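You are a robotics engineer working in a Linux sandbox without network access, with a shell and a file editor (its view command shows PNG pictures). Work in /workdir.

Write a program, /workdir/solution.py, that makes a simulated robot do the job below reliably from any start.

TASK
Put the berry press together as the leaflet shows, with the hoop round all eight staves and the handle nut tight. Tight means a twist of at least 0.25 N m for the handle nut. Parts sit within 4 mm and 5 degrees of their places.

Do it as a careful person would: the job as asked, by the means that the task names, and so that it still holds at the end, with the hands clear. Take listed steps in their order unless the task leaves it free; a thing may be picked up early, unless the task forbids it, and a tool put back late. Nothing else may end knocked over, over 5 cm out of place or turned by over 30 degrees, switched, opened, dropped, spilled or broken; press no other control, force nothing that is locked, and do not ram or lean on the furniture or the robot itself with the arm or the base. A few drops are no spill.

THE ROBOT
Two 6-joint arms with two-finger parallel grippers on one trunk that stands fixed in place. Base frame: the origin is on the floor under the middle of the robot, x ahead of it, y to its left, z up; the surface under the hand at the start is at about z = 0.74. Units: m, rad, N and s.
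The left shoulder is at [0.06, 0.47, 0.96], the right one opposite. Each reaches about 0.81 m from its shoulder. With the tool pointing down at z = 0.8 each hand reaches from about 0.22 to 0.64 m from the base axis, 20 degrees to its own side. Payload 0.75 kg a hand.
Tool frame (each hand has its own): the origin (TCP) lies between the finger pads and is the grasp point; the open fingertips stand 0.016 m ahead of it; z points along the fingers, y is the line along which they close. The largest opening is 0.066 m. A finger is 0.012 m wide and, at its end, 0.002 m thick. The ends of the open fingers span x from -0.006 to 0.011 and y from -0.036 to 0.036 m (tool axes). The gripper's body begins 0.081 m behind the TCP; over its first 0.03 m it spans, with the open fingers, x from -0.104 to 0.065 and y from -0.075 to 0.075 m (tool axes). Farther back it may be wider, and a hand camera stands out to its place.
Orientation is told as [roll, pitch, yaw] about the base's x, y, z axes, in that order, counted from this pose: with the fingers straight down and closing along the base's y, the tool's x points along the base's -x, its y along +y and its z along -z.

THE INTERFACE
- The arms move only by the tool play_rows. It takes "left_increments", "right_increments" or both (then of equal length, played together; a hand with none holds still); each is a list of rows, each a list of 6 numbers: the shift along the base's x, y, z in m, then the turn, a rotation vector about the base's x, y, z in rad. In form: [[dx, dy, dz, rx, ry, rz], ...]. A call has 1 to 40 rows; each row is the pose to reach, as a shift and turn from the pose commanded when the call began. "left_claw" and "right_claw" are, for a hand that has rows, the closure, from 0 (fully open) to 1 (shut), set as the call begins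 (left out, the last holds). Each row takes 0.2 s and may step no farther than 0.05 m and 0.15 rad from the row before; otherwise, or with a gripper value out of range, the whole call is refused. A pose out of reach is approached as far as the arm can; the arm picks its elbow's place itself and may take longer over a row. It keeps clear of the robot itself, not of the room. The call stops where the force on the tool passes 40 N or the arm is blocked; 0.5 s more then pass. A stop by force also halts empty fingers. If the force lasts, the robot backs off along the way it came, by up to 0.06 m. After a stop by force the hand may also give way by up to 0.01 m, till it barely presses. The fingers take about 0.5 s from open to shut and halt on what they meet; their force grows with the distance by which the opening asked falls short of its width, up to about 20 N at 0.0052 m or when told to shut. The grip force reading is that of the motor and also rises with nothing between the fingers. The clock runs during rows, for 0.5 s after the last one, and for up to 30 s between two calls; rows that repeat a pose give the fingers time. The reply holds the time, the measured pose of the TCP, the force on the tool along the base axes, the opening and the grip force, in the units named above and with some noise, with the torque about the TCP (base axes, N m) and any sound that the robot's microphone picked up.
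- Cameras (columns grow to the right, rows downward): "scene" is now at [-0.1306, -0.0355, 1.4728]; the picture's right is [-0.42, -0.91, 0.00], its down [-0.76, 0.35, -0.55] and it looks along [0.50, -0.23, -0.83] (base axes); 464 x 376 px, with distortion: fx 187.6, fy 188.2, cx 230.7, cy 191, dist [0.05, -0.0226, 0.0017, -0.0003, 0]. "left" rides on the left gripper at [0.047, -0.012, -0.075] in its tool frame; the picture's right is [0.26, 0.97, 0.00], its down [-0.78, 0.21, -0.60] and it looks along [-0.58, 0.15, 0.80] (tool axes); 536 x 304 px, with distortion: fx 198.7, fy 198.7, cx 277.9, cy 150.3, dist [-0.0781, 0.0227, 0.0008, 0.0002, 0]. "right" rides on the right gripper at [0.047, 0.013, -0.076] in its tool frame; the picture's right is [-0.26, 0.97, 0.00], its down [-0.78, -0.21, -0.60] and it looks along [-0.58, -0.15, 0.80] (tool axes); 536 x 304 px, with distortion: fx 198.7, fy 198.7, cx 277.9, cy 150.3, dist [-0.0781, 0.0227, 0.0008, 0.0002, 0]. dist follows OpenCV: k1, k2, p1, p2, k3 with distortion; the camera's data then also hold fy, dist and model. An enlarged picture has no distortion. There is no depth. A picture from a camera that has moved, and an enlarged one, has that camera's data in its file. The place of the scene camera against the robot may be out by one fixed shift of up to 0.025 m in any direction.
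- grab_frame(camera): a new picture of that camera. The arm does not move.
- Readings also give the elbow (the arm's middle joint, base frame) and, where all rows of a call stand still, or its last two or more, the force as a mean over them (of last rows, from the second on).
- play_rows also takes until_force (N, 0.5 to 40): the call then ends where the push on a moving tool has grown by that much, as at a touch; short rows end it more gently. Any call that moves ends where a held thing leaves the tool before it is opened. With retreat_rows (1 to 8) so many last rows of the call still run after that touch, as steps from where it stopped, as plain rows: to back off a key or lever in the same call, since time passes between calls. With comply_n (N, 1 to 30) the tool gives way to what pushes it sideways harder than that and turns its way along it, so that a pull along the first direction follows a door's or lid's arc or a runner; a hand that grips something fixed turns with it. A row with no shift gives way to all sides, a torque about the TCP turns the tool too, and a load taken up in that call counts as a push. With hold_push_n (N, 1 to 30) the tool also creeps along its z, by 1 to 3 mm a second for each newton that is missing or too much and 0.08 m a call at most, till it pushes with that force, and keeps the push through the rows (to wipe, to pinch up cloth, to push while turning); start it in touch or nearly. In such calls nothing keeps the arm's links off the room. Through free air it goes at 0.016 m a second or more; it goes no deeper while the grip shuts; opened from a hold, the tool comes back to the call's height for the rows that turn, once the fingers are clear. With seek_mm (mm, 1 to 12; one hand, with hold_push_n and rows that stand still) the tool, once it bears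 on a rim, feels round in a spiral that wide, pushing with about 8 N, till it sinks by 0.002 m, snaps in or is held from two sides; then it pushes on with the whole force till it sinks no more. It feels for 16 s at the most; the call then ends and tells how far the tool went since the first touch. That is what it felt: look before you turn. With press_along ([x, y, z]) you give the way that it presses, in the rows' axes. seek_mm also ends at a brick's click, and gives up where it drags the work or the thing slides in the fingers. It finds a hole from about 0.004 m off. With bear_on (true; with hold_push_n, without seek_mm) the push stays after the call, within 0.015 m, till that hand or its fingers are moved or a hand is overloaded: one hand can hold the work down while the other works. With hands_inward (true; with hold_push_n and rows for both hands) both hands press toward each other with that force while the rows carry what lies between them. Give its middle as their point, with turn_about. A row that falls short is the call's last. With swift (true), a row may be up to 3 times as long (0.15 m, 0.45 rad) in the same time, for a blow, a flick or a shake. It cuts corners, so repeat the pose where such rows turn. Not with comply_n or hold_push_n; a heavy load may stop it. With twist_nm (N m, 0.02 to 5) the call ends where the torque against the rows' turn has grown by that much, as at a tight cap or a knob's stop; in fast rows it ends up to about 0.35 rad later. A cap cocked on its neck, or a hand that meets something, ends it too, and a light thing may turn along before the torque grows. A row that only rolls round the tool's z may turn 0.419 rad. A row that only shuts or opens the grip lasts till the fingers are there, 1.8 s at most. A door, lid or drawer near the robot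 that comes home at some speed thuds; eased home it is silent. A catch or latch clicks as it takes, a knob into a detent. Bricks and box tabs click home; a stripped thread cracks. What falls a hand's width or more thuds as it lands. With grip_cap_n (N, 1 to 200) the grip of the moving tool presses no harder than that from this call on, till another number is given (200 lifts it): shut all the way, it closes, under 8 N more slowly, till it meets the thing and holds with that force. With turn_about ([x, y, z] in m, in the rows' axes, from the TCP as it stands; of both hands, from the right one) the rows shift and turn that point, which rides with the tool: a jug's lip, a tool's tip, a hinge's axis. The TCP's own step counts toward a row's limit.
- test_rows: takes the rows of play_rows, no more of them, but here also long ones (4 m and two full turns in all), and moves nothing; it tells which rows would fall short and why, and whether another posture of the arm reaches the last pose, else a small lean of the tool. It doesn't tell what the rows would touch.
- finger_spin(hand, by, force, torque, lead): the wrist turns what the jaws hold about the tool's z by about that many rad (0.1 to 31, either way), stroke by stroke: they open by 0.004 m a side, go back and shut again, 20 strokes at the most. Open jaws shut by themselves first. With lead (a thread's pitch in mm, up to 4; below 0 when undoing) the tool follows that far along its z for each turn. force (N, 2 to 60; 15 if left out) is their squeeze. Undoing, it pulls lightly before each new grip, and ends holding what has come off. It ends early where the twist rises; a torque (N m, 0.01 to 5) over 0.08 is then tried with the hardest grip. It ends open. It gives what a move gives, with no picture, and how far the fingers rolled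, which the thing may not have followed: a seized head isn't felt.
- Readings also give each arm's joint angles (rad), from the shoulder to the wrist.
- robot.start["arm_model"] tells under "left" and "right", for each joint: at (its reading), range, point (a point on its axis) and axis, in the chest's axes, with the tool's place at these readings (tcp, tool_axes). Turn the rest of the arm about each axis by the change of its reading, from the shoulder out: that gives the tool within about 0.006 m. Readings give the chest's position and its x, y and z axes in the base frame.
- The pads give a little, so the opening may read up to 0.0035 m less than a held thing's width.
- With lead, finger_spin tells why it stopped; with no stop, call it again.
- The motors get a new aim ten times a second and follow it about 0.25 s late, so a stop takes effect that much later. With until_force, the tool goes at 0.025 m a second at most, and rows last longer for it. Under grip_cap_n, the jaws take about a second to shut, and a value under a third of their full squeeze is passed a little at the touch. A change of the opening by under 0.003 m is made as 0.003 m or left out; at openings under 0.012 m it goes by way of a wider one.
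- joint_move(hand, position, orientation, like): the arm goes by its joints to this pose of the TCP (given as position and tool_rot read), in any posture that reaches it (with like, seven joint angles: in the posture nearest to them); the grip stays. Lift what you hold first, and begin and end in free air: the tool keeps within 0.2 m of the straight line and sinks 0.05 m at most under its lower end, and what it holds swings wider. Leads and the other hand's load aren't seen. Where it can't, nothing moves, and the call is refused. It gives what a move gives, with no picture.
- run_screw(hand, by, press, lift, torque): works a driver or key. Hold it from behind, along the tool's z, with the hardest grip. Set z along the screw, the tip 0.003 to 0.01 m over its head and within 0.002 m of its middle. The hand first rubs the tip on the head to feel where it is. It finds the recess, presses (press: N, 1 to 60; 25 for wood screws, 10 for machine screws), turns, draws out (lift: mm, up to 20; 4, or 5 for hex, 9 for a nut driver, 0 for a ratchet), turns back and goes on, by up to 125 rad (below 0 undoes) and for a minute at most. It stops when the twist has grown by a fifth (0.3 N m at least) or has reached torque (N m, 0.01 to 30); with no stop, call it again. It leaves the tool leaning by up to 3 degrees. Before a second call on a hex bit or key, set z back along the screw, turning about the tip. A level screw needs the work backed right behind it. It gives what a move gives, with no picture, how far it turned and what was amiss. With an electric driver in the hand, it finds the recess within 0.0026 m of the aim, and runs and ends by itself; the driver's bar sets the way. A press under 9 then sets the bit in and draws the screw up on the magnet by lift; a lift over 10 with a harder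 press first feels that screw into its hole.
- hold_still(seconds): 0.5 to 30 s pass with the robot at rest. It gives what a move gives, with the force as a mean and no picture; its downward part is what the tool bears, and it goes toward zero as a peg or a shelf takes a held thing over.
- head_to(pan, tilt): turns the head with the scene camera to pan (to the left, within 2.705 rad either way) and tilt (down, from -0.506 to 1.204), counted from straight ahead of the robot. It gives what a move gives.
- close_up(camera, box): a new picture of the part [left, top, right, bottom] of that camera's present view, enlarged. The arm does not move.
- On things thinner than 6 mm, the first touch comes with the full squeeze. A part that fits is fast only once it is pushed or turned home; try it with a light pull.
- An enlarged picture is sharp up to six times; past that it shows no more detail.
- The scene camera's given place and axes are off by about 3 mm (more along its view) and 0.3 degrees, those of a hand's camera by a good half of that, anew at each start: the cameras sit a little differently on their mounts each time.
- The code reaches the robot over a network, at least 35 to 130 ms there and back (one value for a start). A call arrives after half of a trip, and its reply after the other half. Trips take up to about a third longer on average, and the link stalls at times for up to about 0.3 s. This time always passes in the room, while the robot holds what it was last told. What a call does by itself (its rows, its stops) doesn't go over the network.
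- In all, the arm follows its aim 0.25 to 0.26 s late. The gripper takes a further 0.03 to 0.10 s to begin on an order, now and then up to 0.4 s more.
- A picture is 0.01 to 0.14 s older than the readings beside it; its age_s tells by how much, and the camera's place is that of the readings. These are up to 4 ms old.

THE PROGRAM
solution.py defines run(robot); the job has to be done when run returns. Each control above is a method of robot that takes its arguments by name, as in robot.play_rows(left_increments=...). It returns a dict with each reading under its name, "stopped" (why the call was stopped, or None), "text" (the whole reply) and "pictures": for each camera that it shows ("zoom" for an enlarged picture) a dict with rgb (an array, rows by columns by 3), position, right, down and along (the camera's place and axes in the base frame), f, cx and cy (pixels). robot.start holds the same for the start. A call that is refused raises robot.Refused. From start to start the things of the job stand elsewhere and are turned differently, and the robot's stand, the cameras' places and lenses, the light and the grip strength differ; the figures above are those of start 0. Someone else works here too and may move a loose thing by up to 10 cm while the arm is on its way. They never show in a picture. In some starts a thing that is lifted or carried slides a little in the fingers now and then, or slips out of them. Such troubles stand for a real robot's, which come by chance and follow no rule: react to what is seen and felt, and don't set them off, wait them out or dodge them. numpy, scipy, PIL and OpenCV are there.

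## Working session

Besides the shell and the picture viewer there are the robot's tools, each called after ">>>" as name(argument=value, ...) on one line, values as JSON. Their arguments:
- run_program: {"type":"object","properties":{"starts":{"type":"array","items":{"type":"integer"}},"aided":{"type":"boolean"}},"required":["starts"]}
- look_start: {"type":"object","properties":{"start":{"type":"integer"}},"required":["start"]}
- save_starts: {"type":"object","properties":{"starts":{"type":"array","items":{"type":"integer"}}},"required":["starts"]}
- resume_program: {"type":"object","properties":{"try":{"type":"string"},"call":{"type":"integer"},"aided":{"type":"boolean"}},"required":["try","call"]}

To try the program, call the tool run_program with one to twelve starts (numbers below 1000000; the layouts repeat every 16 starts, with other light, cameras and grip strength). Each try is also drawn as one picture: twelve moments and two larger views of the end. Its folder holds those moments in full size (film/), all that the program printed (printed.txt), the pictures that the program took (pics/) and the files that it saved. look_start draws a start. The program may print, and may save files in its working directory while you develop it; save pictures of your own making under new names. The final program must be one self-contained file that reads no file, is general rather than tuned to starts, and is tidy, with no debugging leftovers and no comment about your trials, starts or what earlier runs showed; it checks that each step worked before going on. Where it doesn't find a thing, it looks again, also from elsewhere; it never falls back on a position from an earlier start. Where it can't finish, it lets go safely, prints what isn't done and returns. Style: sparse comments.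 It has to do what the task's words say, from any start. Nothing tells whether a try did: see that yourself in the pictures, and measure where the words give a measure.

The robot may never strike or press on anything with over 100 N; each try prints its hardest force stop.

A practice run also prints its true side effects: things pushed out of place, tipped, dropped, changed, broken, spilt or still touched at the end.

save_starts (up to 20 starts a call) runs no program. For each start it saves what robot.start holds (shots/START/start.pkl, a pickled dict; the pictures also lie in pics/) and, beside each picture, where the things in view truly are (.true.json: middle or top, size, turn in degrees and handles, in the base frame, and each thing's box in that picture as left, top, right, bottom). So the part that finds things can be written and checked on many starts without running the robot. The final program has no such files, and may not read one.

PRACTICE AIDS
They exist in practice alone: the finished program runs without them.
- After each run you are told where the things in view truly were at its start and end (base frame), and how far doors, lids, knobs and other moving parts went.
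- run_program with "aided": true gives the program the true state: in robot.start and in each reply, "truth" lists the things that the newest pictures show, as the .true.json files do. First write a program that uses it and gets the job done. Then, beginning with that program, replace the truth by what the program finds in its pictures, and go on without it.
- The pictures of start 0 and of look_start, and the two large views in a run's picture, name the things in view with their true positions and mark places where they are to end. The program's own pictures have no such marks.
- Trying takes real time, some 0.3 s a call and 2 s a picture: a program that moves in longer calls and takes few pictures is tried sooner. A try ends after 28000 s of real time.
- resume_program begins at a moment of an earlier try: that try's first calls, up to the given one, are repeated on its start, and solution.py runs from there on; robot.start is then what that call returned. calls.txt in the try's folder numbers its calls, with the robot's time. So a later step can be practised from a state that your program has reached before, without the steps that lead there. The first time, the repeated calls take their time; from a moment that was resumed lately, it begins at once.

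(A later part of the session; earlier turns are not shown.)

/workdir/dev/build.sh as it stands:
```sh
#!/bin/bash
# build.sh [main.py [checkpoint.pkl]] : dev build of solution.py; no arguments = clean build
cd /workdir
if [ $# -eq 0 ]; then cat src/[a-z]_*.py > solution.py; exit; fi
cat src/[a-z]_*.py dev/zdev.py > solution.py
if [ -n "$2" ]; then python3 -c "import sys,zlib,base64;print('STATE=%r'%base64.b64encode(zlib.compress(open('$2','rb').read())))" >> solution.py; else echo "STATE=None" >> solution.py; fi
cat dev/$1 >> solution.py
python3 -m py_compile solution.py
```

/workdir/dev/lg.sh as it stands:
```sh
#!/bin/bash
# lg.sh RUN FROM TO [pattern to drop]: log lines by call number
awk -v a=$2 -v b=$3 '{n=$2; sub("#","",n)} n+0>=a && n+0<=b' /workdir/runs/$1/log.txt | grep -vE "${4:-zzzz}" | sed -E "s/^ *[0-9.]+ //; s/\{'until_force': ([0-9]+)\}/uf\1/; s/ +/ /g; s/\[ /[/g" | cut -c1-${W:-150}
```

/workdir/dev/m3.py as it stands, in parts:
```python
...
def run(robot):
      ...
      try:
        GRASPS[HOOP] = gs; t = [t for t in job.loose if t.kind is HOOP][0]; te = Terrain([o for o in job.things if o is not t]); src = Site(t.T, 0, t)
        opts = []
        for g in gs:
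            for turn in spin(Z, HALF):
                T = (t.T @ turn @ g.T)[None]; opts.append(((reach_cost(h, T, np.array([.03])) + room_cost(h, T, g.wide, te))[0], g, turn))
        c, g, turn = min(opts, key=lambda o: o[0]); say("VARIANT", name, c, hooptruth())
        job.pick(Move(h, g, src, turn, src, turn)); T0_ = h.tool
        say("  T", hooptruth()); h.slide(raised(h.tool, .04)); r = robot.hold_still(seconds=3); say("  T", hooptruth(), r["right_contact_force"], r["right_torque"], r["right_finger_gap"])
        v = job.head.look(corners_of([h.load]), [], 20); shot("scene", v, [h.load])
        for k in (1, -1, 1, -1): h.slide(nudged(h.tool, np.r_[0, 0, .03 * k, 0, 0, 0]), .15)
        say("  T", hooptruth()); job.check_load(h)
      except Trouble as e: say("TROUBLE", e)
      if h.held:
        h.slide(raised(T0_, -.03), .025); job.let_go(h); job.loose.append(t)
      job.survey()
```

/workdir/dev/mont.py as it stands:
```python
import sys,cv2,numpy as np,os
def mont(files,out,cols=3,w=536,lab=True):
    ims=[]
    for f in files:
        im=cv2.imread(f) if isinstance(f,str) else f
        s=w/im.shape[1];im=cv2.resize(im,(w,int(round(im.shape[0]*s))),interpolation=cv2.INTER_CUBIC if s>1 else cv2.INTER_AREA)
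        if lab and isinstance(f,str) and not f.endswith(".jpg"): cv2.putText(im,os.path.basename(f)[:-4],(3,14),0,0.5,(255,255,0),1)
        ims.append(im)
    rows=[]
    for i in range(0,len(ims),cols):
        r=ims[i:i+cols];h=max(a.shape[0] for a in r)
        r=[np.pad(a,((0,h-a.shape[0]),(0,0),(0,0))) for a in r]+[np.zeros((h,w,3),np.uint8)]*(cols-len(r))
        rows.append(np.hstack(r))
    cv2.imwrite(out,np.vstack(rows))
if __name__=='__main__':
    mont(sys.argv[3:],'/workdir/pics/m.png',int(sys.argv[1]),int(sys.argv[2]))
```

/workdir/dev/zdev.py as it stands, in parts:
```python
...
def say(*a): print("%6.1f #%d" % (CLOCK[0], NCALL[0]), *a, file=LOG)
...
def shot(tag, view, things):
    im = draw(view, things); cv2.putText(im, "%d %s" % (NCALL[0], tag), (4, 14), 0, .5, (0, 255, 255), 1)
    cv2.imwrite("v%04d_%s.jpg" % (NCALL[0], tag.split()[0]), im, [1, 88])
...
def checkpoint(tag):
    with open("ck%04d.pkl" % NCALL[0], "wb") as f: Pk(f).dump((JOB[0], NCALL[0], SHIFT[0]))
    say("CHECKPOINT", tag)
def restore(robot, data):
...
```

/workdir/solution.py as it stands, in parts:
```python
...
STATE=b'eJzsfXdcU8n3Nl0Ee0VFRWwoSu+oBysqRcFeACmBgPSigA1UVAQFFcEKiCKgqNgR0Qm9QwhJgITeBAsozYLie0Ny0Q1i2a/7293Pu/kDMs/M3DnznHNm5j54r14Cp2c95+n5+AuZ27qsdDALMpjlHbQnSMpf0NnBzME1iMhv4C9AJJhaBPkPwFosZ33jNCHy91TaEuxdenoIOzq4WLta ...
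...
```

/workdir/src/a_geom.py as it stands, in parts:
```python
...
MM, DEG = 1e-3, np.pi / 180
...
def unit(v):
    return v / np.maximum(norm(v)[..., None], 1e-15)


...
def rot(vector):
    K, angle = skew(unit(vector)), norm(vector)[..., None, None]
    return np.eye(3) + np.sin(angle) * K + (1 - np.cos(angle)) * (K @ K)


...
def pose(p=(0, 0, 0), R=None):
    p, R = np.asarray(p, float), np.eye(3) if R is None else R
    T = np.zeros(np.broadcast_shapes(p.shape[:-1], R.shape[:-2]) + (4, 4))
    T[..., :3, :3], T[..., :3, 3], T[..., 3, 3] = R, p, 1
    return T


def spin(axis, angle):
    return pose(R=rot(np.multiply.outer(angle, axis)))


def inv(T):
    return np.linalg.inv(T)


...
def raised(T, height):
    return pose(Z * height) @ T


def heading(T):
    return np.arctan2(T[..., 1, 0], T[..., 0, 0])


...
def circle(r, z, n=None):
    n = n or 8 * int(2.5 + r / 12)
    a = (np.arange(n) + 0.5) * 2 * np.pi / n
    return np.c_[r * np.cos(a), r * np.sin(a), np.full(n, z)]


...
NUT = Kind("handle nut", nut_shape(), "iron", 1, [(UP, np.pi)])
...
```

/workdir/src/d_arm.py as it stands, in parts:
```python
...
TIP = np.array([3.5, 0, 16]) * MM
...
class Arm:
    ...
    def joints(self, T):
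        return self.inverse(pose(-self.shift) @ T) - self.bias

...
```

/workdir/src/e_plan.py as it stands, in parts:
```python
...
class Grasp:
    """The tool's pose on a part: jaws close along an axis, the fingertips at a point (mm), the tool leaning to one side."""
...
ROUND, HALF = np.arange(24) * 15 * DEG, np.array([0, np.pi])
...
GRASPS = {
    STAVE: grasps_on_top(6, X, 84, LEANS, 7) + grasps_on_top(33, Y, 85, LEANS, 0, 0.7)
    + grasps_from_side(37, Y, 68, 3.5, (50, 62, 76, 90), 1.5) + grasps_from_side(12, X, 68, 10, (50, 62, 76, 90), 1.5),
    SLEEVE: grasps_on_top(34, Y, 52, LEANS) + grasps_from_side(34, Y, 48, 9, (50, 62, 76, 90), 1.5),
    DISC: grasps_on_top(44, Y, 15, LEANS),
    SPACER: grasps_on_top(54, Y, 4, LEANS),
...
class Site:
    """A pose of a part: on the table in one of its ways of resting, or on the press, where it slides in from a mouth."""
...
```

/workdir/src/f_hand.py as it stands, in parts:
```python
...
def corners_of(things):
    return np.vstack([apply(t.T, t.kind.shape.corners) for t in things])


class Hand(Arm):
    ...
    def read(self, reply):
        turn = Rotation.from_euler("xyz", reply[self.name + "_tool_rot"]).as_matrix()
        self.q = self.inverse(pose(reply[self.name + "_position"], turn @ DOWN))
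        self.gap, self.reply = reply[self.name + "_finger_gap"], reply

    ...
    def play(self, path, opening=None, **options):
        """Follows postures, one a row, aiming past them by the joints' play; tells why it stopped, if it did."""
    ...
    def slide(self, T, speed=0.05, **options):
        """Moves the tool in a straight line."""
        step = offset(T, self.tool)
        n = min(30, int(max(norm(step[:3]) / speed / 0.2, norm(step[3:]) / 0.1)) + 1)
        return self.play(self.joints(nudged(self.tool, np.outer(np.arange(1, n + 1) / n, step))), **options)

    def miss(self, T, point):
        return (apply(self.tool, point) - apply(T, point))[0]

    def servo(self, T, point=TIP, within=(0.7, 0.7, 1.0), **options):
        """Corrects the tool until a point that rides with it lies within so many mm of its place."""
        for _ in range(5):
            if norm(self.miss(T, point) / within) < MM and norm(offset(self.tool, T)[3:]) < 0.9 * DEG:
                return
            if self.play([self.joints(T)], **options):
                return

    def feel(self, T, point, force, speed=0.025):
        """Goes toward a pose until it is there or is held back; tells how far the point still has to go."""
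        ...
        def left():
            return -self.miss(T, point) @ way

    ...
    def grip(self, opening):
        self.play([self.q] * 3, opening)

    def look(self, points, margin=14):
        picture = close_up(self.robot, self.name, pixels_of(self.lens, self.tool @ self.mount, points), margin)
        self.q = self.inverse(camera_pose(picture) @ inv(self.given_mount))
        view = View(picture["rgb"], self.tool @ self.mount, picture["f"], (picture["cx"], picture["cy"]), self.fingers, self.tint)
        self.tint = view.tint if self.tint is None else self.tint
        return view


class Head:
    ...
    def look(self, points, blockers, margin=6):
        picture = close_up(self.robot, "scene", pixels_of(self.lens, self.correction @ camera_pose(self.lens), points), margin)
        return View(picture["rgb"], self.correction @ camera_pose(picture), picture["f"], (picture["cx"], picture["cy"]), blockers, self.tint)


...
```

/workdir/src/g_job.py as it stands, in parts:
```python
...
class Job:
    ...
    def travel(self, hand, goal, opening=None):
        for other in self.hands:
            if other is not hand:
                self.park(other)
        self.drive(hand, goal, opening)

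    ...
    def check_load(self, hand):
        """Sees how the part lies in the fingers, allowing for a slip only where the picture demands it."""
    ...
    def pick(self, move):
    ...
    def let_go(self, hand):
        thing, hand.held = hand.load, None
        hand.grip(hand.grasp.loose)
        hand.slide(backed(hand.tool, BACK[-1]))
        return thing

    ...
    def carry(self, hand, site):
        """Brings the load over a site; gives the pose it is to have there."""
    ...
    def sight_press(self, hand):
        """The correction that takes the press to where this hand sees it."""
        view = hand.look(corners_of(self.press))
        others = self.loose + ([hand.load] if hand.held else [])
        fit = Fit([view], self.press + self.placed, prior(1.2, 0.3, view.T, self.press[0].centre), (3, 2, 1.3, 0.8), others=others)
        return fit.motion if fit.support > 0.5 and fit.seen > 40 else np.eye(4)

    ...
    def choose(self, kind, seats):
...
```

```bash
cd /workdir; W=150 dev/lg.sh 015_start5 400 700 '  ! |play|refit' | head -90; ls runs/015_start5 | tr '\n' ' '
```

```text
#405 feel left 0.4 [-1.2 -1.7 0.5]
#410 load sup 0.89 seen 69 [0.4 0.1 -0.5] [-0.3 0. -0.2] truth [-2.6 1. 2.8]
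#413 load sup 0.74 seen 66 [-0.5 -0. 0.2] [-0.1 0. 0.2] truth [-2.2 1.3 2.9]
#415 press sup 0.86 seen 293 [-0.1 0.4 0.9] [-0. 0.1 0.2]
#416 load sup 0.79 seen 72 [-3. 0.2 0.6] [-0.5 -5.8 1.2] truth [-4.1 0.8 2.9]
#424 load sup 0.75 seen 60 [0.5 0.1 0.2] [-0. 0. -0.2] truth [-4.3 0.2 2.5]
#426 CHECKPOINT hoop
#426 placed truth [-2.1 0.6 0. ]
#426 PICK pressing disc right at [312.5 -418.9 754. ] rest 0 w 44 tilt 24>24 to [424.1 -252.7 846. ] real 56
#432 feel left -0.5 [1.8 -1. -1.3]
#440 load sup 0.93 seen 142 [1.2 0.1 -0.3] [-0.3 -0. 0.2] truth [-2.7 1.2 2.5]
#442 load sup 0.94 seen 143 [0.2 0. 0.2] [-0.2 -0. 0.1] truth [-2.4 0.7 1.7]
#444 press sup 0.59 seen 87 [0.5 -0.1 1.7] [-0.1 -0.1 0.2]
#445 load sup 0.94 seen 145 [0. 0. -0.] [-0.1 -0. 0.1] truth [-1.9 0.3 2.4]
#448 feel left 1.0 [-1.1 0. 1. ]
#451 feel left 4.6 [1.1 0.6 4.6]
#451 lower [1.1 0.6 -0.4]
#453 CHECKPOINT pressing disc
#453 placed truth [-3.1 -0.4 0. ]
#453 PICK spacer right at [271.2 -40.4 749. ] rest 0 w 54 tilt 0>0 to [424.1 -252.7 874. ] real 118
#459 feel left -2.2 [-2. 0.1 -2.2]
#467 load sup 0.94 seen 116 [0.4 -0.2 -0.6] [0. -0. -0.] truth [-0.3 1.4 1.7]
#469 load sup 0.85 seen 118 [0. -0.1 -0. ] [0. 0. -0.] truth [-1.7 0.2 1.2]
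#471 press sup 0.77 seen 694 [-0.1 0.1 2.2] [-0.1 -0.1 0.3]
#472 load sup 0.84 seen 118 [0. -0. -0.] [0. 0.1 0. ] truth [-1.6 1. 1.8]
#474 feel left 1.5 [0.1 -0.5 1.5]
#477 feel left 4.0 [1. 0.1 4. ]
#477 lower [1. 0.1 -1. ]
#479 CHECKPOINT spacer
#479 placed truth [-2.1 0.6 0. ]
#479 PICK spacer left at [303.6 237.1 749. ] rest 0 w 54 tilt 0>0 to [290. -10. 740.] real 164
#487 feel left 2.6 [-1.5 0.2 2.7]
#494 load sup 0.95 seen 114 [0.6 -0.2 0.2] [-0.1 -0.1 0. ] truth [0.5 1.6 -0.8]
#496 load sup 0.94 seen 114 [0. -0.1 -0.1] [-0. -0. -0.] truth [-0.9 1.5 -0. ]
#505 feel left 8.2 [0.8 -1.2 8.2]
#505 lower [0.8 -1.2 0.2]
#507 PICK spacer right at [290.8 -11.2 749. ] rest 0 w 54 tilt 0>0 to [424.1 -252.7 892. ] real 205
#517 feel left -0.6 [0.4 -0. -0.6]
#520 load sup 0.98 seen 116 [-0.3 -0.2 0. ] [0. 0. -0.] truth [-0.9 1.5 3.1]
#522 load sup 0.84 seen 118 [0.1 -0. 0.1] [0. 0.1 0. ] truth [-1.1 0.9 1.7]
#524 press sup 0.75 seen 729 [-0.1 0.2 2.5] [-0.1 -0.1 0.4]
#525 load sup 0.76 seen 83 [0. 0. 0.] [0. 0.1 -0. ] truth [-1.6 0.8 2.1]
#531 feel left 0.2 [0. -0.1 0.2]
#534 feel left 3.9 [0.3 -0. 3.9]
#534 lower [0.3 -0. -1.1]
#536 CHECKPOINT spacer
#536 placed truth [-1.1 0.6 0. ]
#536 PICK thrust head right at [428.3 -666.8 748. ] rest 0 w 36 tilt 0>0 to [424.1 -252.7 910. ] real 265
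#543 feel left -0.3 [1.5 1.5 -0.3]
#549 load sup 0.89 seen 116 [-0.2 -0.3 0. ] [0.1 -0.2 0. ] truth [-4.1 1.6 2.9]
#551 load sup 0.94 seen 117 [0.1 0.1 0.3] [-0. 0. 0.] truth [-1.9 0.5 2.8]
#553 press sup 0.71 seen 705 [-0.2 0.3 2.4] [0. -0.1 0.3]
#554 load sup 0.96 seen 117 [0. -0. -0.] [-0. 0. 0.] truth [-1.9 0.9 2.4]
#561 feel left 4.4 [-0.8 -0.9 4.5]
#564 feel left 5.0 [-0.3 -0.3 5. ]
#564 lower [-0.3 -0.3 -0. ]
#566 CHECKPOINT thrust head
#566 placed truth [-1.1 1.6 0. ]
#566 PICK brass ring right at [353.6 -593.8 744. ] rest 0 w 32 tilt 0>0 to [424.1 -252.7 926. ] real 328
#573 feel left 1.3 [-0.9 -0.3 1.3]
#580 load sup 0.73 seen 58 [0.5 -0.1 -0.1] [0. -0. -0.] truth [-3.4 1.4 1.3]
#582 load sup 0.70 seen 58 [0.1 0. 0.1] [-0. 0. -0.] truth [-1.4 1.1 1.3]
#584 press sup 0.77 seen 786 [-0.3 0.4 2.4] [0.2 -0.2 0.3]
#585 load sup 0.72 seen 59 [0. -0.1 0. ] [-0. 0. -0.] truth [-1.8 0.5 2.1]
#589 feel left 1.6 [0.9 -0.3 1.6]
#592 feel left 3.9 [1. 0.2 3.8]
#592 lower [1. 0.2 -1.2]
#594 CHECKPOINT brass ring
#594 placed truth [-1.1 0.6 -0. ]
#596 CHECKPOINT end
#596 END real 396
calls.txt ck0426.pkl ck0453.pkl ck0479.pkl ck0536.pkl ck0566.pkl ck0594.pkl ck0596.pkl film film.png log.txt pics printed.txt solution.py v0402_refit.jpg v0404_refit.jpg v0410_load.jpg v0413_load.jpg v0415_press.jpg v0416_load.jpg v0424_load.jpg v0429_refit.jpg v0431_refit.jpg v0440_load.jpg v0442_load.jpg v0444_press.jpg v0445_load.jpg v0456_refit.jpg v0458_refit.jpg v0467_load.jpg v0469_load.jpg v0471_press.jpg v0472_load.jpg v0483_refit.jpg v0486_refit.jpg v0494_load.jpg v0496_load.jpg v0512_refit.jpg v0516_refit.jpg v0520_load.jpg v0522_load.jpg v0524_press.jpg v0525_load.jpg v0539_refit.jpg v0542_refit.jpg v0549_load.jpg v0551_load.jpg v0553_press.jpg v0554_load.jpg v0569_refit.jpg v0572_refit.jpg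 v0580_load.jpg v0582_load.jpg v0584_press.jpg v0585_load.jpg v0596_end.jpg views.pkl 
```

```bash
cd /workdir/runs/015_start5 && python3 /workdir/dev/mont.py 3 520 v0410_load.jpg v0413_load.jpg v0415_press.jpg v0416_load.jpg v0424_load.jpg v0471_press.jpg v0553_press.jpg v0584_press.jpg v0596_end.jpg; W=150 /workdir/dev/lg.sh 015_start5 411 426 '  ! |refit'
```

```text
#411 play r 20 err [11. 0.2 8.7] [2.1 0.1 -0.8] q 1.46 1.82 F [-9. 0. -11.8] gap 33.5 
#412 play r 20 err [-5.3 0.6 -4.5] [-0.1 3.1 0.4] q 1.15 1.58 F [-12.3 -8.9 -7.4] gap 33.5 
#413 load sup 0.74 seen 66 [-0.5 -0. 0.2] [-0.1 0. 0.2] truth [-2.2 1.3 2.9]
#414 play r 8 err [1.2 -2.4 1.4] [0.2 -0.4 -0.1] q 1.37 1.28 F [1.4 0.2 -0.4] gap 33.5 
#415 press sup 0.86 seen 293 [-0.1 0.4 0.9] [-0. 0.1 0.2]
#416 load sup 0.79 seen 72 [-3. 0.2 0.6] [-0.5 -5.8 1.2] truth [-4.1 0.8 2.9]
#417 play r 1 err [1.4 -0.5 -2.4] [-0.2 0.6 -0. ] q 1.46 1.16 F [11.3 9.4 -4.2] gap 33.5 
#418 play r 1 err [0.6 -0.3 -2.1] [-0.1 -0. -0.2] q 1.47 1.14 F [12.8 9.2 -5.7] gap 33.5 
#419 play r 1 err [-0.1 -0.8 -1.4] [-0.2 0.1 0.1] q 1.47 1.14 F [7.8 5.3 -7.6] gap 33.5 
#420 play r 1 err [-1.3 -0.1 -0.9] [-0.2 0.3 0.1] q 1.47 1.15 F [-0.2 0. -10.1] gap 33.5 
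#421 play r 1 err [1.4 2. 3. ] [0.5 -0.6 0.2] q 1.47 1.14 F [8.9 6.5 -6.3] gap 33.5 
#422 play r 5 err [0.1 -0.7 2. ] [-0. -0.2 -0.3] q 1.49 1.12 F [1.3 2.5 1. ] gap 33.5 
#423 play r 1 err [0.1 -0.2 0.9] [0. -0.1 0. ] q 1.49 1.12 F [-2.4 -1.4 -1.9] gap 33.5 
#424 load sup 0.75 seen 60 [0.5 0.1 0.2] [-0. 0. -0.2] truth [-4.3 0.2 2.5]
#425 play r 3 err [2.3 0.2 0. ] [-0.1 0. -0.1] q 1.49 1.12 F [-4.1 -1.8 -0.1] gap 41.7 
#426 play r 6 err [2.2 -0.6 -1.3] [-0.3 0.1 -0. ] q 1.39 1.29 F [-0.5 -0.8 -6.2] gap 41.7 
#426 CHECKPOINT hoop
#426 placed truth [-2.1 0.6 0. ]
#426 PICK pressing disc right at [312.5 -418.9 754. ] rest 0 w 44 tilt 24>24 to [424.1 -252.7 846. ] real 56
```

View /workdir/pics/m.png

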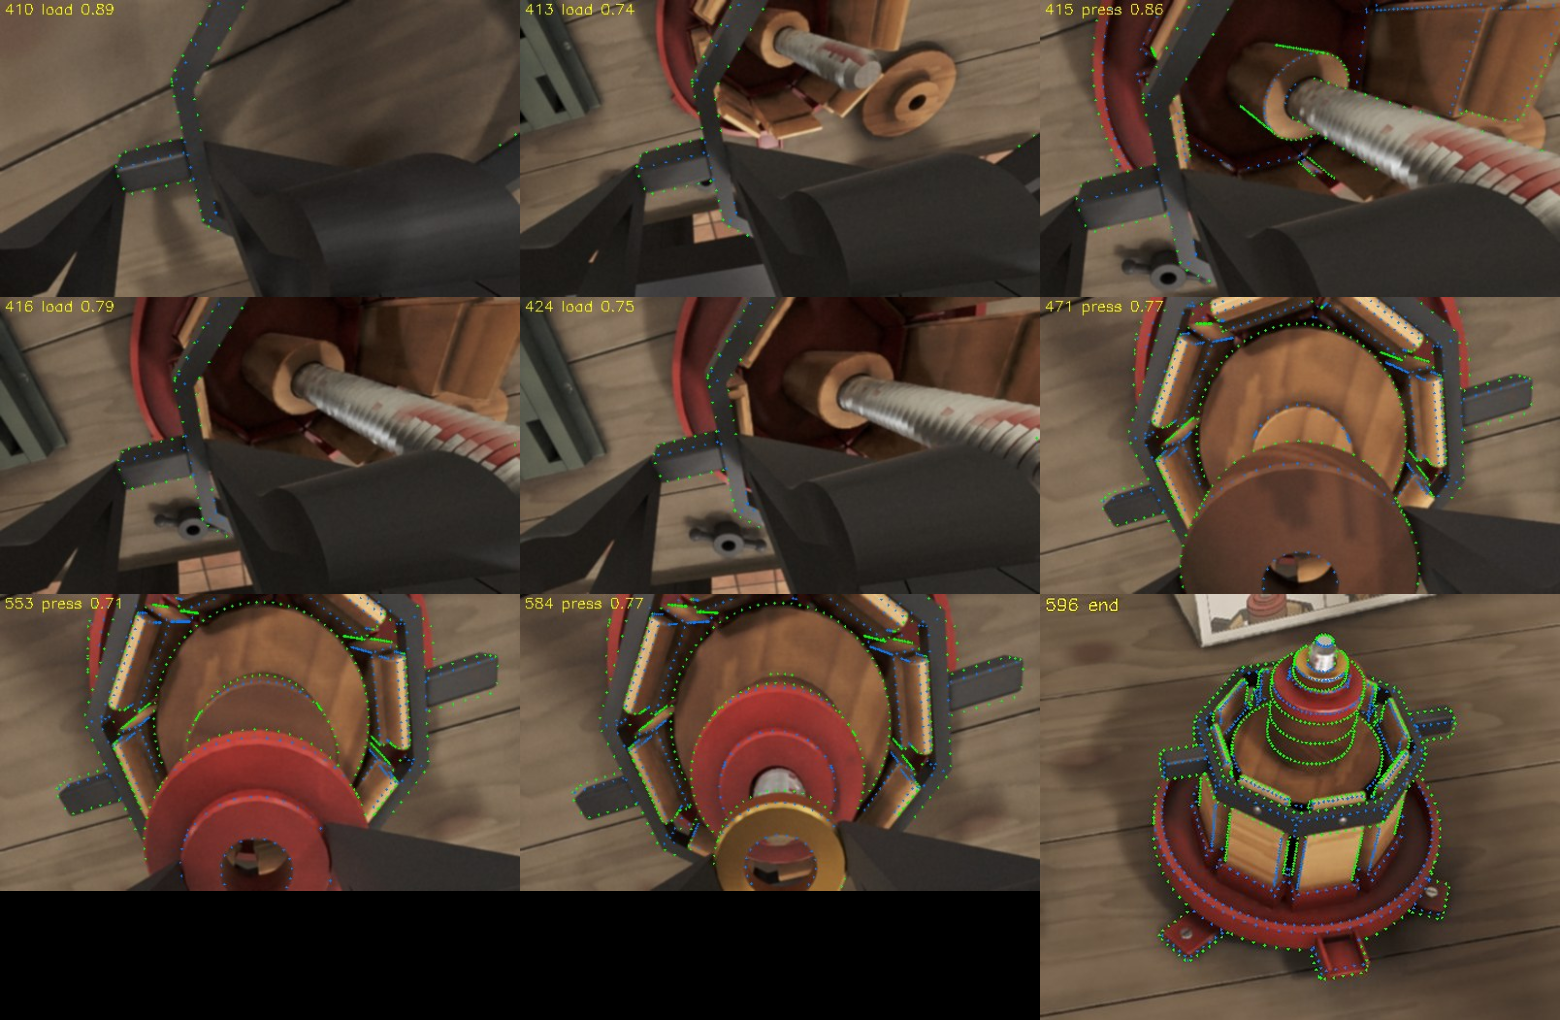

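```bash
cd /workdir
cat > dev/m4.py <<'EOF'
@guarded
def run(robot):
    job = restore(robot, STATE); B = job.press[0].T
    def nt(r=None):
        robot.grab_frame(camera="scene"); t = [t for t in TRUTH[0] if "nut" in t["name"]]
        return t and {k: v for k, v in t[0].items() if k not in ("name", "box", "size", "boxes")}
    seats = [Site(B @ pose(Z * .194, rot(Z * y * DEG)), mouth=.017, entry=.037) for y in range(0, 180, 15)]
    move = job.choose(NUT, seats); job.pick(move); h = move.arm; site = move.target
    seat = job.carry(h, site); h.slide(raised(seat @ inv(h.held.T), site.mouth + .008)); local = job.sight_press(h); job.check_load(h)
    aim, foot = local @ seat @ inv(h.held.T), h.held.T[:3, 3]
    h.servo(raised(aim, site.mouth + .0035), foot, (.7, .7, 1.8)); say("above", nt())
    h.feel(raised(aim, 0), foot, 6, .012); say("down", h.miss(aim, foot) / MM, nt(), "q", h.q); checkpoint("nut on")
    def turn(a, **k):
        n = int(abs(a) / .14) + 1; rows = [[0, 0, 0, 0, 0, -a * (i + 1) / n] for i in range(n)]
        h.read(robot.play_rows(**{h.name + "_increments": rows}, **k)); r = h.reply
        say("turn", a, k, "z", h.miss(aim, foot) / MM, "q6 %.2f" % h.q[5], "F", r[h.name + "_contact_force"], "M", r[h.name + "_torque"], "gap", h.gap, nt())
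        return r["stopped"]
    for k in range(3):
        if h.q[5] > 1.9 or turn(1.0, hold_push_n=4, twist_nm=.3): break
    v = job.head.look(corners_of([h.load]), [], 12); shot("scene", v, [])
    job.let_go(h); say("released", nt()); v = h.look(circle(.06, 0) + seat[:3, 3]); shot("hand", v, []); checkpoint("released")
EOF
dev/build.sh m4.py runs/015_start5/ck0596.pkl
```

```text
(no output)
```

>>> resume_program(try="015_start5", call=596, aided=true)

```text
start 5: the program ran to its end; ended at 824 s after 36 calls; force stops 0; side effects: none; picture: runs/016_start5/film.png
truly, at the start (base frame, m): screw sleeve middle [0.363, 0.148, 0.775], turned 88.0 degrees; oak pressing disc middle [0.332, -0.416, 0.754], turned 88.0 degrees; spacer block middle [0.29, -0.038, 0.749], turned 175.0 degrees; spacer block middle [0.321, 0.24, 0.749], turned -127.0 degrees; thrust head middle [0.448, -0.663, 0.748], turned 172.0 degrees; brass ring middle [0.374, -0.59, 0.744], turned -76.0 degrees; basket stave middle [0.341, 0.052, 0.79], turned -178.0 degrees; basket stave middle [0.449, 0.231, 0.79], turned 46.0 degrees; basket stave middle [0.605, 0.205, 0.79], turned -102.0 degrees; basket stave middle [0.424, -0.107, 0.79], turned 162.0 degrees; basket stave middle [0.37, -0.035, 0.79], turned -113.0 degrees; basket stave middle [0.565, 0.01, 0.79], turned -129.0 degrees; basket stave middle [0.564, -0.165, 0.79], turned -72.0 degrees; basket stave middle [0.555, -0.211, 0.79], turned 93.0 degrees; iron hoop middle [0.535, -0.415, 0.748], turned 80.0 degrees; handle nut middle [0.287, -0.165, 0.752], turned 66.0 degrees
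truly, at the end (base frame, m): oak pressing disc middle [0.446, -0.249, 0.86], turned -29.0 degrees; spacer block middle [0.445, -0.25, 0.883], turned 174.0 degrees; spacer block middle [0.444, -0.25, 0.901], turned -117.0 degrees; thrust head middle [0.444, -0.251, 0.918], turned 173.0 degrees; brass ring middle [0.444, -0.25, 0.93], turned -97.0 degrees; basket stave middle [0.486, -0.291, 0.826], turned 135.0 degrees; basket stave middle [0.445, -0.308, 0.826], turned 90.0 degrees; basket stave middle [0.404, -0.209, 0.826], turned 135.0 degrees; basket stave middle [0.503, -0.25, 0.826], turned 180.0 degrees; basket stave middle [0.445, -0.192, 0.826], turned -90.0 degrees; basket stave middle [0.387, -0.25, 0.826], turned -180.0 degrees; basket stave middle [0.486, -0.209, 0.826], turned 45.0 degrees; basket stave middle [0.404, -0.291, 0.826], turned 45.0 degrees; iron hoop middle [0.445, -0.25, 0.864], turned -89.0 degrees; handle nut middle [0.445, -0.25, 0.957], turned -96.0 degrees; press leaflet middle [0.792, -0.439, 0.873], turned -83.0 degrees
```

```bash
cd /workdir; W=420 dev/lg.sh 016_start5 612 700 'refit'; cd runs/016_start5; python3 /workdir/dev/mont.py 3 520 v06*_load.jpg v06*scene.jpg v06*hand.jpg
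```

```text
#612 play r 1 err [1.2 -1.5 0.3] [-0.1 0.1 0. ] q 1.42 1.41 F [11.9 6.9 -1. ] gap 33.9 
#613 play r 1 err [0.1 -1.3 0.1] [0. -0.2 0.1] q 1.43 1.40 F [14.1 6.3 0. ] gap 33.9 
#614 play r 1 err [-1.1 -1.3 0.3] [-0.2 0.1 0.1] q 1.43 1.41 F [-3.9 -3.4 -6.7] gap 33.9 
#615 play r 1 err [-0.5 -0.5 0.7] [0. -0.1 0.2] q 1.43 1.41 F [-8.2 -4.9 -4.3] gap 33.9 
#616 play r 1 err [0.3 0.5 1. ] [0.2 -0.3 0.2] q 1.43 1.40 F [-10.5 -6.2 -4.5] gap 33.9 
#617 above {'centre': [0.443, -0.249, 0.968], 'yaw': 75.0, 'tilt': 1, 'foot_top_z': [0.955, 0.981]}
#618 play r 9 uf6 err [1.3 -0.9 13.4] [-0. -0.3 -0.4] q 1.45 1.38 F [-1.3 -1. -0.6] gap 33.9 STOP
#619 play r 6 uf6 err [1. -1. 13.3] [0. -0.2 -0.4] q 1.45 1.38 F [-7.8 -3.6 -5.4] gap 33.9 STOP
#620 play r 1 err [1.7 -0.9 2.3] [-0. -0.2 -0.1] q 1.45 1.38 F [1.2 -0.3 7.5] gap 33.9 
#620 feel left 12.2 [1.8 -0.7 12.1]
#621 down [1.8 -0.7 12.1] {'centre': [0.445, -0.25, 0.958], 'yaw': 75.0, 'tilt': 0, 'foot_top_z': [0.946, 0.97]} q [0.5 0.3 1.4 0. 1.4 -0.8]
#621 CHECKPOINT nut on
#623 turn 1.0 {'hold_push_n': 4, 'twist_nm': 0.3} z [1.1 -0. 11.7] q6 0.23 F [7.3, 1.5, 8.9] M [-0.17, -0.05, 0.16] gap 0.0339 {'centre': [0.445, -0.25, 0.957], 'yaw': 18.0, 'tilt': 0, 'foot_top_z': [0.945, 0.969]}
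#625 turn 1.0 {'hold_push_n': 4, 'twist_nm': 0.3} z [1.2 0.8 11. ] q6 1.25 F [3.5, -1.1, 5.8] M [-0.27, 0.33, 0.17] gap 0.0339 {'centre': [0.445, -0.25, 0.957], 'yaw': -39.0, 'tilt': 0, 'foot_top_z': [0.945, 0.969]}
#627 turn 1.0 {'hold_push_n': 4, 'twist_nm': 0.3} z [2.1 1.2 10.4] q6 2.26 F [-6.1, -6.6, 5.4] M [-0.02, 0.21, 0.2] gap 0.0343 {'centre': [0.445, -0.25, 0.957], 'yaw': -96.0, 'tilt': 0, 'foot_top_z': [0.945, 0.969]}
#629 play r 3 err [-0.1 0.1 -0.1] [0. -0. -0.2] q 1.46 1.38 F [1.8 1.8 0.8] gap 43.3 
#630 play r 6 err [-1.1 5.8 -6.1] [0.1 0.6 0.4] q 1.30 1.56 F [0.8 -1.3 -4.9] gap 43.3 
#631 released {'centre': [0.445, -0.25, 0.957], 'yaw': -96.0, 'tilt': 0, 'foot_top_z': [0.945, 0.969]}
#632 CHECKPOINT released
#632 END real 426
```

View /workdir/pics/m.png

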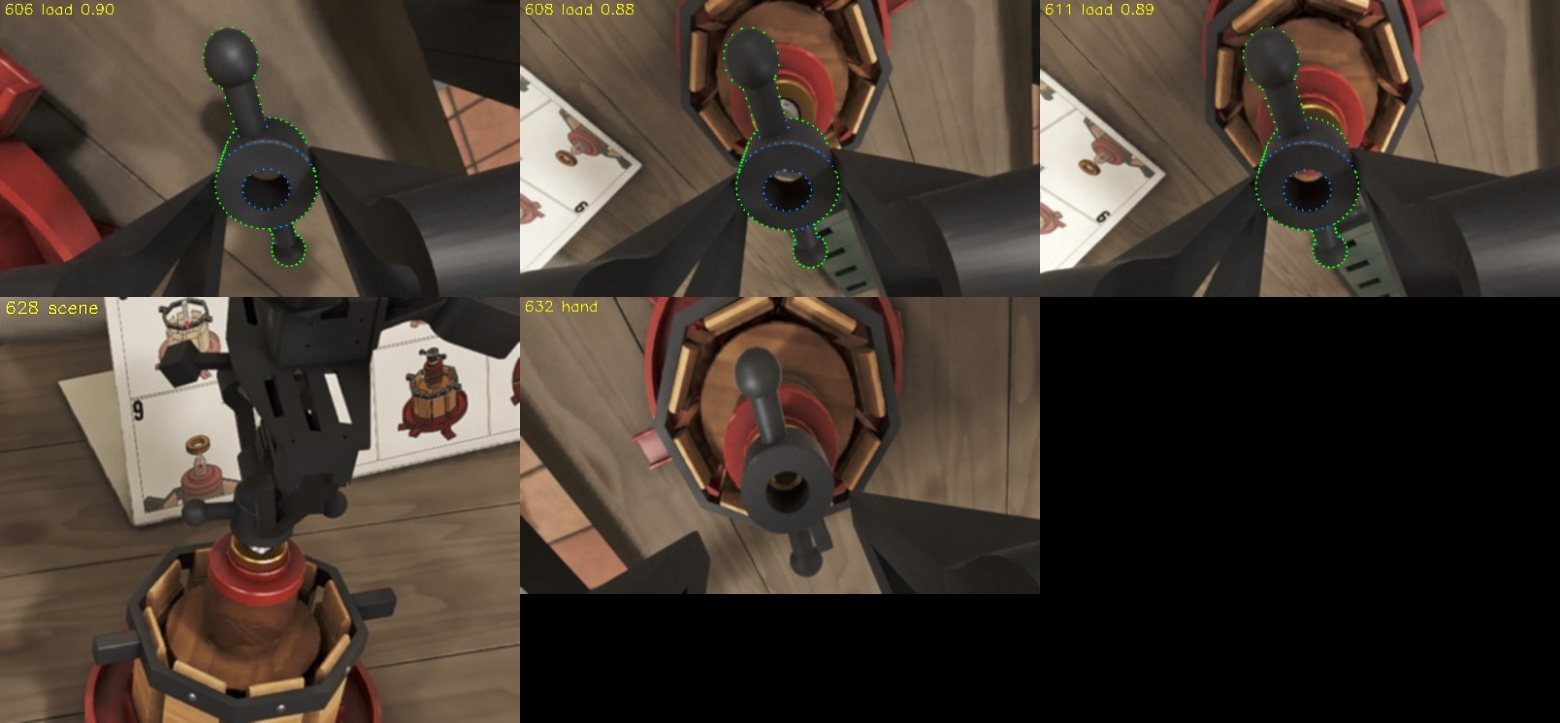

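```bash
cd /workdir && cat > dev/m4.py <<'EOF'
@guarded
def run(robot):
    job = restore(robot, STATE); B = job.press[0].T
    def nt(r=None):
        robot.grab_frame(camera="scene"); t = [t for t in TRUTH[0] if "nut" in t["name"]]
        nt.t = t[0]; return t[0]["yaw"], t[0]["tilt"], t[0]["foot_top_z"][0]
    seats = [Site(B @ pose(Z * .194, rot(Z * y * DEG)), mouth=.017, entry=.037) for y in range(0, 180, 15)]
    move = job.choose(NUT, seats); job.pick(move); h = move.arm; site = move.target
    seat = job.carry(h, site); h.slide(raised(seat @ inv(h.held.T), site.mouth + .008)); local = job.sight_press(h); job.check_load(h)
    aim, foot = local @ seat @ inv(h.held.T), h.held.T[:3, 3]
    h.servo(raised(aim, site.mouth + .0035), foot, (.7, .7, 1.8))
    h.feel(raised(aim, 0), foot, 6, .012); say("down", h.miss(aim, foot) / MM, nt())
    nut = job.let_go(h); say("released", nt(), heading(nut.T) / DEG); job.placed.append(nut)
    C = (local @ seat)[:3, 3]; away = unit((C - h.shoulder) * [1, 1, 0]); lean = 34
    R = min((Grasp(0, np.cross(Z, away), (0, 0, 0), -away, lean, f).T[:3, :3] for f in (1, -1)), key=lambda R: -R[2, 0]); say("tool z", R[:, 2], "x", R[:, 0])
    P = TIP - Z * 6 * MM; a0 = heading(nut.T) + np.pi / 2
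    def at(t, up=0):
        z = max(0, 12 - 3 * t / 2 / np.pi) + 14.3 + up
        return pose(C + away * .003 + rot(Z * (a0 - t)) @ X * .034 + Z * z * MM - R @ P, R)
    job.travel(h, h.joints(at(0, 40)), 0); h.slide(at(0, 20)); h.servo(at(0, 20), within=(2, 2, 2)); h.slide(at(0)); h.servo(at(0), within=(2, 2, 2))
    def rep(t):
        tan = -np.cross(Z, rot(Z * (a0 - t)) @ X); e = h.miss(at(t), P); F = np.array(h.reply["right_contact_force"])
        say("crank %.0f" % (t / DEG), "lag %.1f" % (-e @ tan / MM), "e", e / MM, "Ft %.1f" % (F @ tan), F, nt())
        return -e @ tan
    t = 0
    for k in range(15):
        ts = t + np.arange(1, 7) * 15 * DEG; t = ts[-1]
        if h.play([h.joints(at(x)) for x in ts]): break
        rep(t)
    for k in range(90):
        t += 7.5 * DEG; h.play([h.joints(at(t))])
        if rep(t) > .006: break
    v = job.head.look(corners_of([nut]), [], 12); shot("scene", v, [])
    h.slide(at(t - 20 * DEG)); h.slide(at(t - 20 * DEG, 40)); say("after crank", nt())
    T = pose(C, rot(Z * nt.t["yaw"] * DEG)); g = GRASPS[NUT][0]
    G = min((T @ s @ g.T for s in spin(Z, HALF)), key=lambda G: h.joints(G)[5])
    job.travel(h, h.joints(raised(G, .05)), .05); h.slide(raised(G, .02)); h.servo(raised(G, .02)); h.slide(G); h.servo(G); h.grip(0); checkpoint("gripped")
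    for k in range(60):
        r = robot.play_rows(right_increments=[[0, 0, 0, 0, 0, -.04]] * 3); h.read(r)
        say("turn %.1f" % ((k + 1) * .04 / DEG), "q6 %.1f" % (h.q[5] / DEG), "M", r["right_torque"], "gap", h.gap, nt())
        if "crack" in r["text"] or r["stopped"] or abs(r["right_torque"][2]) > 3: break
EOF
dev/build.sh m4.py runs/015_start5/ck0596.pkl
```

```text
(no output)
```

>>> resume_program(try="015_start5", call=596, aided=true)

```text
start 5: the program ran to its end; ended at 833 s after 42 calls; force stops 0; side effects: berry nut is still touched; picture: runs/017_start5/film.png
truly, at the start (base frame, m): screw sleeve middle [0.363, 0.148, 0.775], turned 88.0 degrees; oak pressing disc middle [0.332, -0.416, 0.754], turned 88.0 degrees; spacer block middle [0.29, -0.038, 0.749], turned 175.0 degrees; spacer block middle [0.321, 0.24, 0.749], turned -127.0 degrees; thrust head middle [0.448, -0.663, 0.748], turned 172.0 degrees; brass ring middle [0.374, -0.59, 0.744], turned -76.0 degrees; basket stave middle [0.341, 0.052, 0.79], turned -178.0 degrees; basket stave middle [0.449, 0.231, 0.79], turned 46.0 degrees; basket stave middle [0.605, 0.205, 0.79], turned -102.0 degrees; basket stave middle [0.424, -0.107, 0.79], turned 162.0 degrees; basket stave middle [0.37, -0.035, 0.79], turned -113.0 degrees; basket stave middle [0.565, 0.01, 0.79], turned -129.0 degrees; basket stave middle [0.564, -0.165, 0.79], turned -72.0 degrees; basket stave middle [0.555, -0.211, 0.79], turned 93.0 degrees; iron hoop middle [0.535, -0.415, 0.748], turned 80.0 degrees; handle nut middle [0.287, -0.165, 0.752], turned 66.0 degrees
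truly, at the end (base frame, m): oak pressing disc middle [0.446, -0.249, 0.86], turned -29.0 degrees; spacer block middle [0.445, -0.25, 0.883], turned 174.0 degrees; spacer block middle [0.444, -0.25, 0.901], turned -117.0 degrees; thrust head middle [0.444, -0.251, 0.918], turned 173.0 degrees; brass ring middle [0.444, -0.25, 0.93], turned -97.0 degrees; basket stave middle [0.486, -0.291, 0.826], turned 135.0 degrees; basket stave middle [0.445, -0.308, 0.826], turned 90.0 degrees; basket stave middle [0.404, -0.209, 0.826], turned 135.0 degrees; basket stave middle [0.503, -0.25, 0.826], turned 180.0 degrees; basket stave middle [0.445, -0.192, 0.826], turned -90.0 degrees; basket stave middle [0.387, -0.25, 0.826], turned -180.0 degrees; basket stave middle [0.486, -0.209, 0.826], turned 45.0 degrees; basket stave middle [0.404, -0.291, 0.826], turned 45.0 degrees; iron hoop middle [0.445, -0.25, 0.864], turned -89.0 degrees; handle nut middle [0.445, -0.25, 0.958], turned 54.0 degrees; press leaflet middle [0.792, -0.439, 0.873], turned -83.0 degrees
EXC Trouble('the right arm cannot reach there')
```

```bash
cd /workdir; W=200 dev/lg.sh 017_start5 617 700 'refit' | tail -42
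```

```text
#617 play r 1 err [1.5 -0.1 0.9] [0.1 -0.4 0.1] q 1.44 1.39 F [-2.1 0.1 -1.3] gap 33.9 
#618 play r 9 uf6 err [1.1 -1.4 13. ] [0. -0.3 -0. ] q 1.46 1.37 F [-8.2 -4. -5. ] gap 33.9 STOP
#619 play r 6 uf6 err [1.2 -1.3 12.7] [-0. -0.2 -0. ] q 1.46 1.37 F [0.1 0.3 -0.2] gap 33.9 STOP
#620 play r 1 err [0.6 -1.1 3.4] [0.1 -0.3 -0. ] q 1.46 1.37 F [3.3 0.9 9.6] gap 33.9 
#620 feel left 12.6 [1.3 -1.1 12.6]
#621 down [1.3 -1.1 12.6] (74.0, 2, 0.945)
#622 play r 3 err [0.4 0.3 -0.5] [0.1 -0. -0.1] q 1.46 1.37 F [4.5 2.7 1.2] gap 42.9 
#623 play r 7 err [0.1 2.8 -3.5] [-0.1 0.4 0. ] q 1.29 1.56 F [-0.7 0.6 -5. ] gap 42.9 
#624 released (75.0, 0, 0.946) 74.8473679513369
#624 tool z [0.5 0.3 -0.8] x [0.7 0.4 0.6]
#625 play r 23 err [-0.1 -1.4 4.6] [-0.2 3.2 -0.9] q 1.97 0.76 F [8.3 4. 2. ] gap 0.0 
#626 play r 3 err [-2.2 0.2 -1.3] [-0.3 0.3 0.1] q 2.08 0.61 F [1.8 -1.1 4.5] gap 0.0 
#627 play r 1 err [-1. 0.4 -1.9] [-0.2 0. 0.1] q 2.08 0.60 F [-6.2 -3.4 -2. ] gap 0.0 
#628 play r 1 err [-0.3 -0.4 -1.4] [0.3 0.2 -0.3] q 2.08 0.60 F [-5.5 -1.8 -3.3] gap 0.0 
#629 play r 2 err [-1.1 -2.1 -0.7] [-0.1 -0.1 0.1] q 2.12 0.53 F [1.2 -0.4 4.7] gap 0.0 
#630 play r 1 err [-0.3 -0.3 -2.4] [-0.1 0.3 -0. ] q 2.12 0.54 F [-6.1 -5. -2.1] gap 0.0 
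#631 play r 1 err [-1. 1.8 -0.9] [0.1 0.4 0.1] q 2.11 0.54 F [-0.4 1.2 -4.5] gap 0.0 
#632 play r 1 err [1.6 -0.1 1.3] [0.2 -0. -0.1] q 2.11 0.54 F [3.6 4.1 -2. ] gap 0.0 
#633 play r 1 err [1.8 0.1 1.8] [-0.1 -0.3 -0. ] q 2.11 0.54 F [8.4 3.2 -0.9] gap 0.0 
#634 play r 1 err [0.7 1.3 1.4] [-0.2 -0.4 0.2] q 2.11 0.54 F [8. 4.2 0. ] gap 0.0 
#635 play r 6 err [-4.9 4.5 -2. ] [0.3 0.7 0.5] q 1.94 0.57 F [-11.2 -3.1 -1.3] gap 0.0 
#636 crank 90 lag 5.9 e [-4.9 4.5 -2. ] Ft -10.0 [-11.2 -3.1 -1.3] (64.0, 0, 0.946)
#637 ! play_rows right hand out of reach, approached as far as the arm can: row 2 (row 2: joint 6 at its end (1 is at the shoulder); short by 0.01 m and 0.017 rad)
#637 play r 6 err [-20.3 46.3 2.4] [0. -0.4 0.5] q 1.92 0.56 F [-11.2 -0.7 0. ] gap 0.0 
#638 crank 180 lag 39.4 e [-20.3 46.3 2.3] Ft 3.6 [-11.2 -0.7 0. ] (54.0, 0, 0.946)
#638 Traceback (most recent call last):
#638 END real 67
```

```bash
cd /workdir && sed -i 's/key=lambda R: -R\[2, 0\])/key=lambda R: R[2, 0])/' dev/m4.py && dev/build.sh m4.py runs/015_start5/ck0596.pkl
```

```text
(no output)
```

>>> resume_program(try="015_start5", call=596, aided=true)

```text
start 5: the program ran to its end; ended at 1009 s after 377 calls; force stops 1, the hardest at 40 N; side effects: berry nut is still touched; picture: runs/018_start5/film.png
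truly, at the start (base frame, m): screw sleeve middle [0.363, 0.148, 0.775], turned 88.0 degrees; oak pressing disc middle [0.332, -0.416, 0.754], turned 88.0 degrees; spacer block middle [0.29, -0.038, 0.749], turned 175.0 degrees; spacer block middle [0.321, 0.24, 0.749], turned -127.0 degrees; thrust head middle [0.448, -0.663, 0.748], turned 172.0 degrees; brass ring middle [0.374, -0.59, 0.744], turned -76.0 degrees; basket stave middle [0.341, 0.052, 0.79], turned -178.0 degrees; basket stave middle [0.449, 0.231, 0.79], turned 46.0 degrees; basket stave middle [0.605, 0.205, 0.79], turned -102.0 degrees; basket stave middle [0.424, -0.107, 0.79], turned 162.0 degrees; basket stave middle [0.37, -0.035, 0.79], turned -113.0 degrees; basket stave middle [0.565, 0.01, 0.79], turned -129.0 degrees; basket stave middle [0.564, -0.165, 0.79], turned -72.0 degrees; basket stave middle [0.555, -0.211, 0.79], turned 93.0 degrees; iron hoop middle [0.535, -0.415, 0.748], turned 80.0 degrees; handle nut middle [0.287, -0.165, 0.752], turned 66.0 degrees
truly, at the end (base frame, m): oak pressing disc middle [0.446, -0.249, 0.86], turned -29.0 degrees; spacer block middle [0.445, -0.25, 0.883], turned 174.0 degrees; spacer block middle [0.444, -0.25, 0.901], turned -117.0 degrees; thrust head middle [0.444, -0.251, 0.918], turned 173.0 degrees; brass ring middle [0.444, -0.25, 0.93], turned -97.0 degrees; basket stave middle [0.486, -0.291, 0.826], turned 135.0 degrees; basket stave middle [0.445, -0.308, 0.826], turned 90.0 degrees; basket stave middle [0.404, -0.209, 0.826], turned 135.0 degrees; basket stave middle [0.503, -0.25, 0.826], turned 180.0 degrees; basket stave middle [0.445, -0.192, 0.826], turned -90.0 degrees; basket stave middle [0.387, -0.25, 0.826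], turned -180.0 degrees; basket stave middle [0.486, -0.209, 0.826], turned 45.0 degrees; basket stave middle [0.404, -0.291, 0.826], turned 45.0 degrees; iron hoop middle [0.445, -0.25, 0.864], turned -89.0 degrees; handle nut middle [0.445, -0.25, 0.946], turned 132.0 degrees; press leaflet middle [0.792, -0.439, 0.873], turned -83.0 degrees
```

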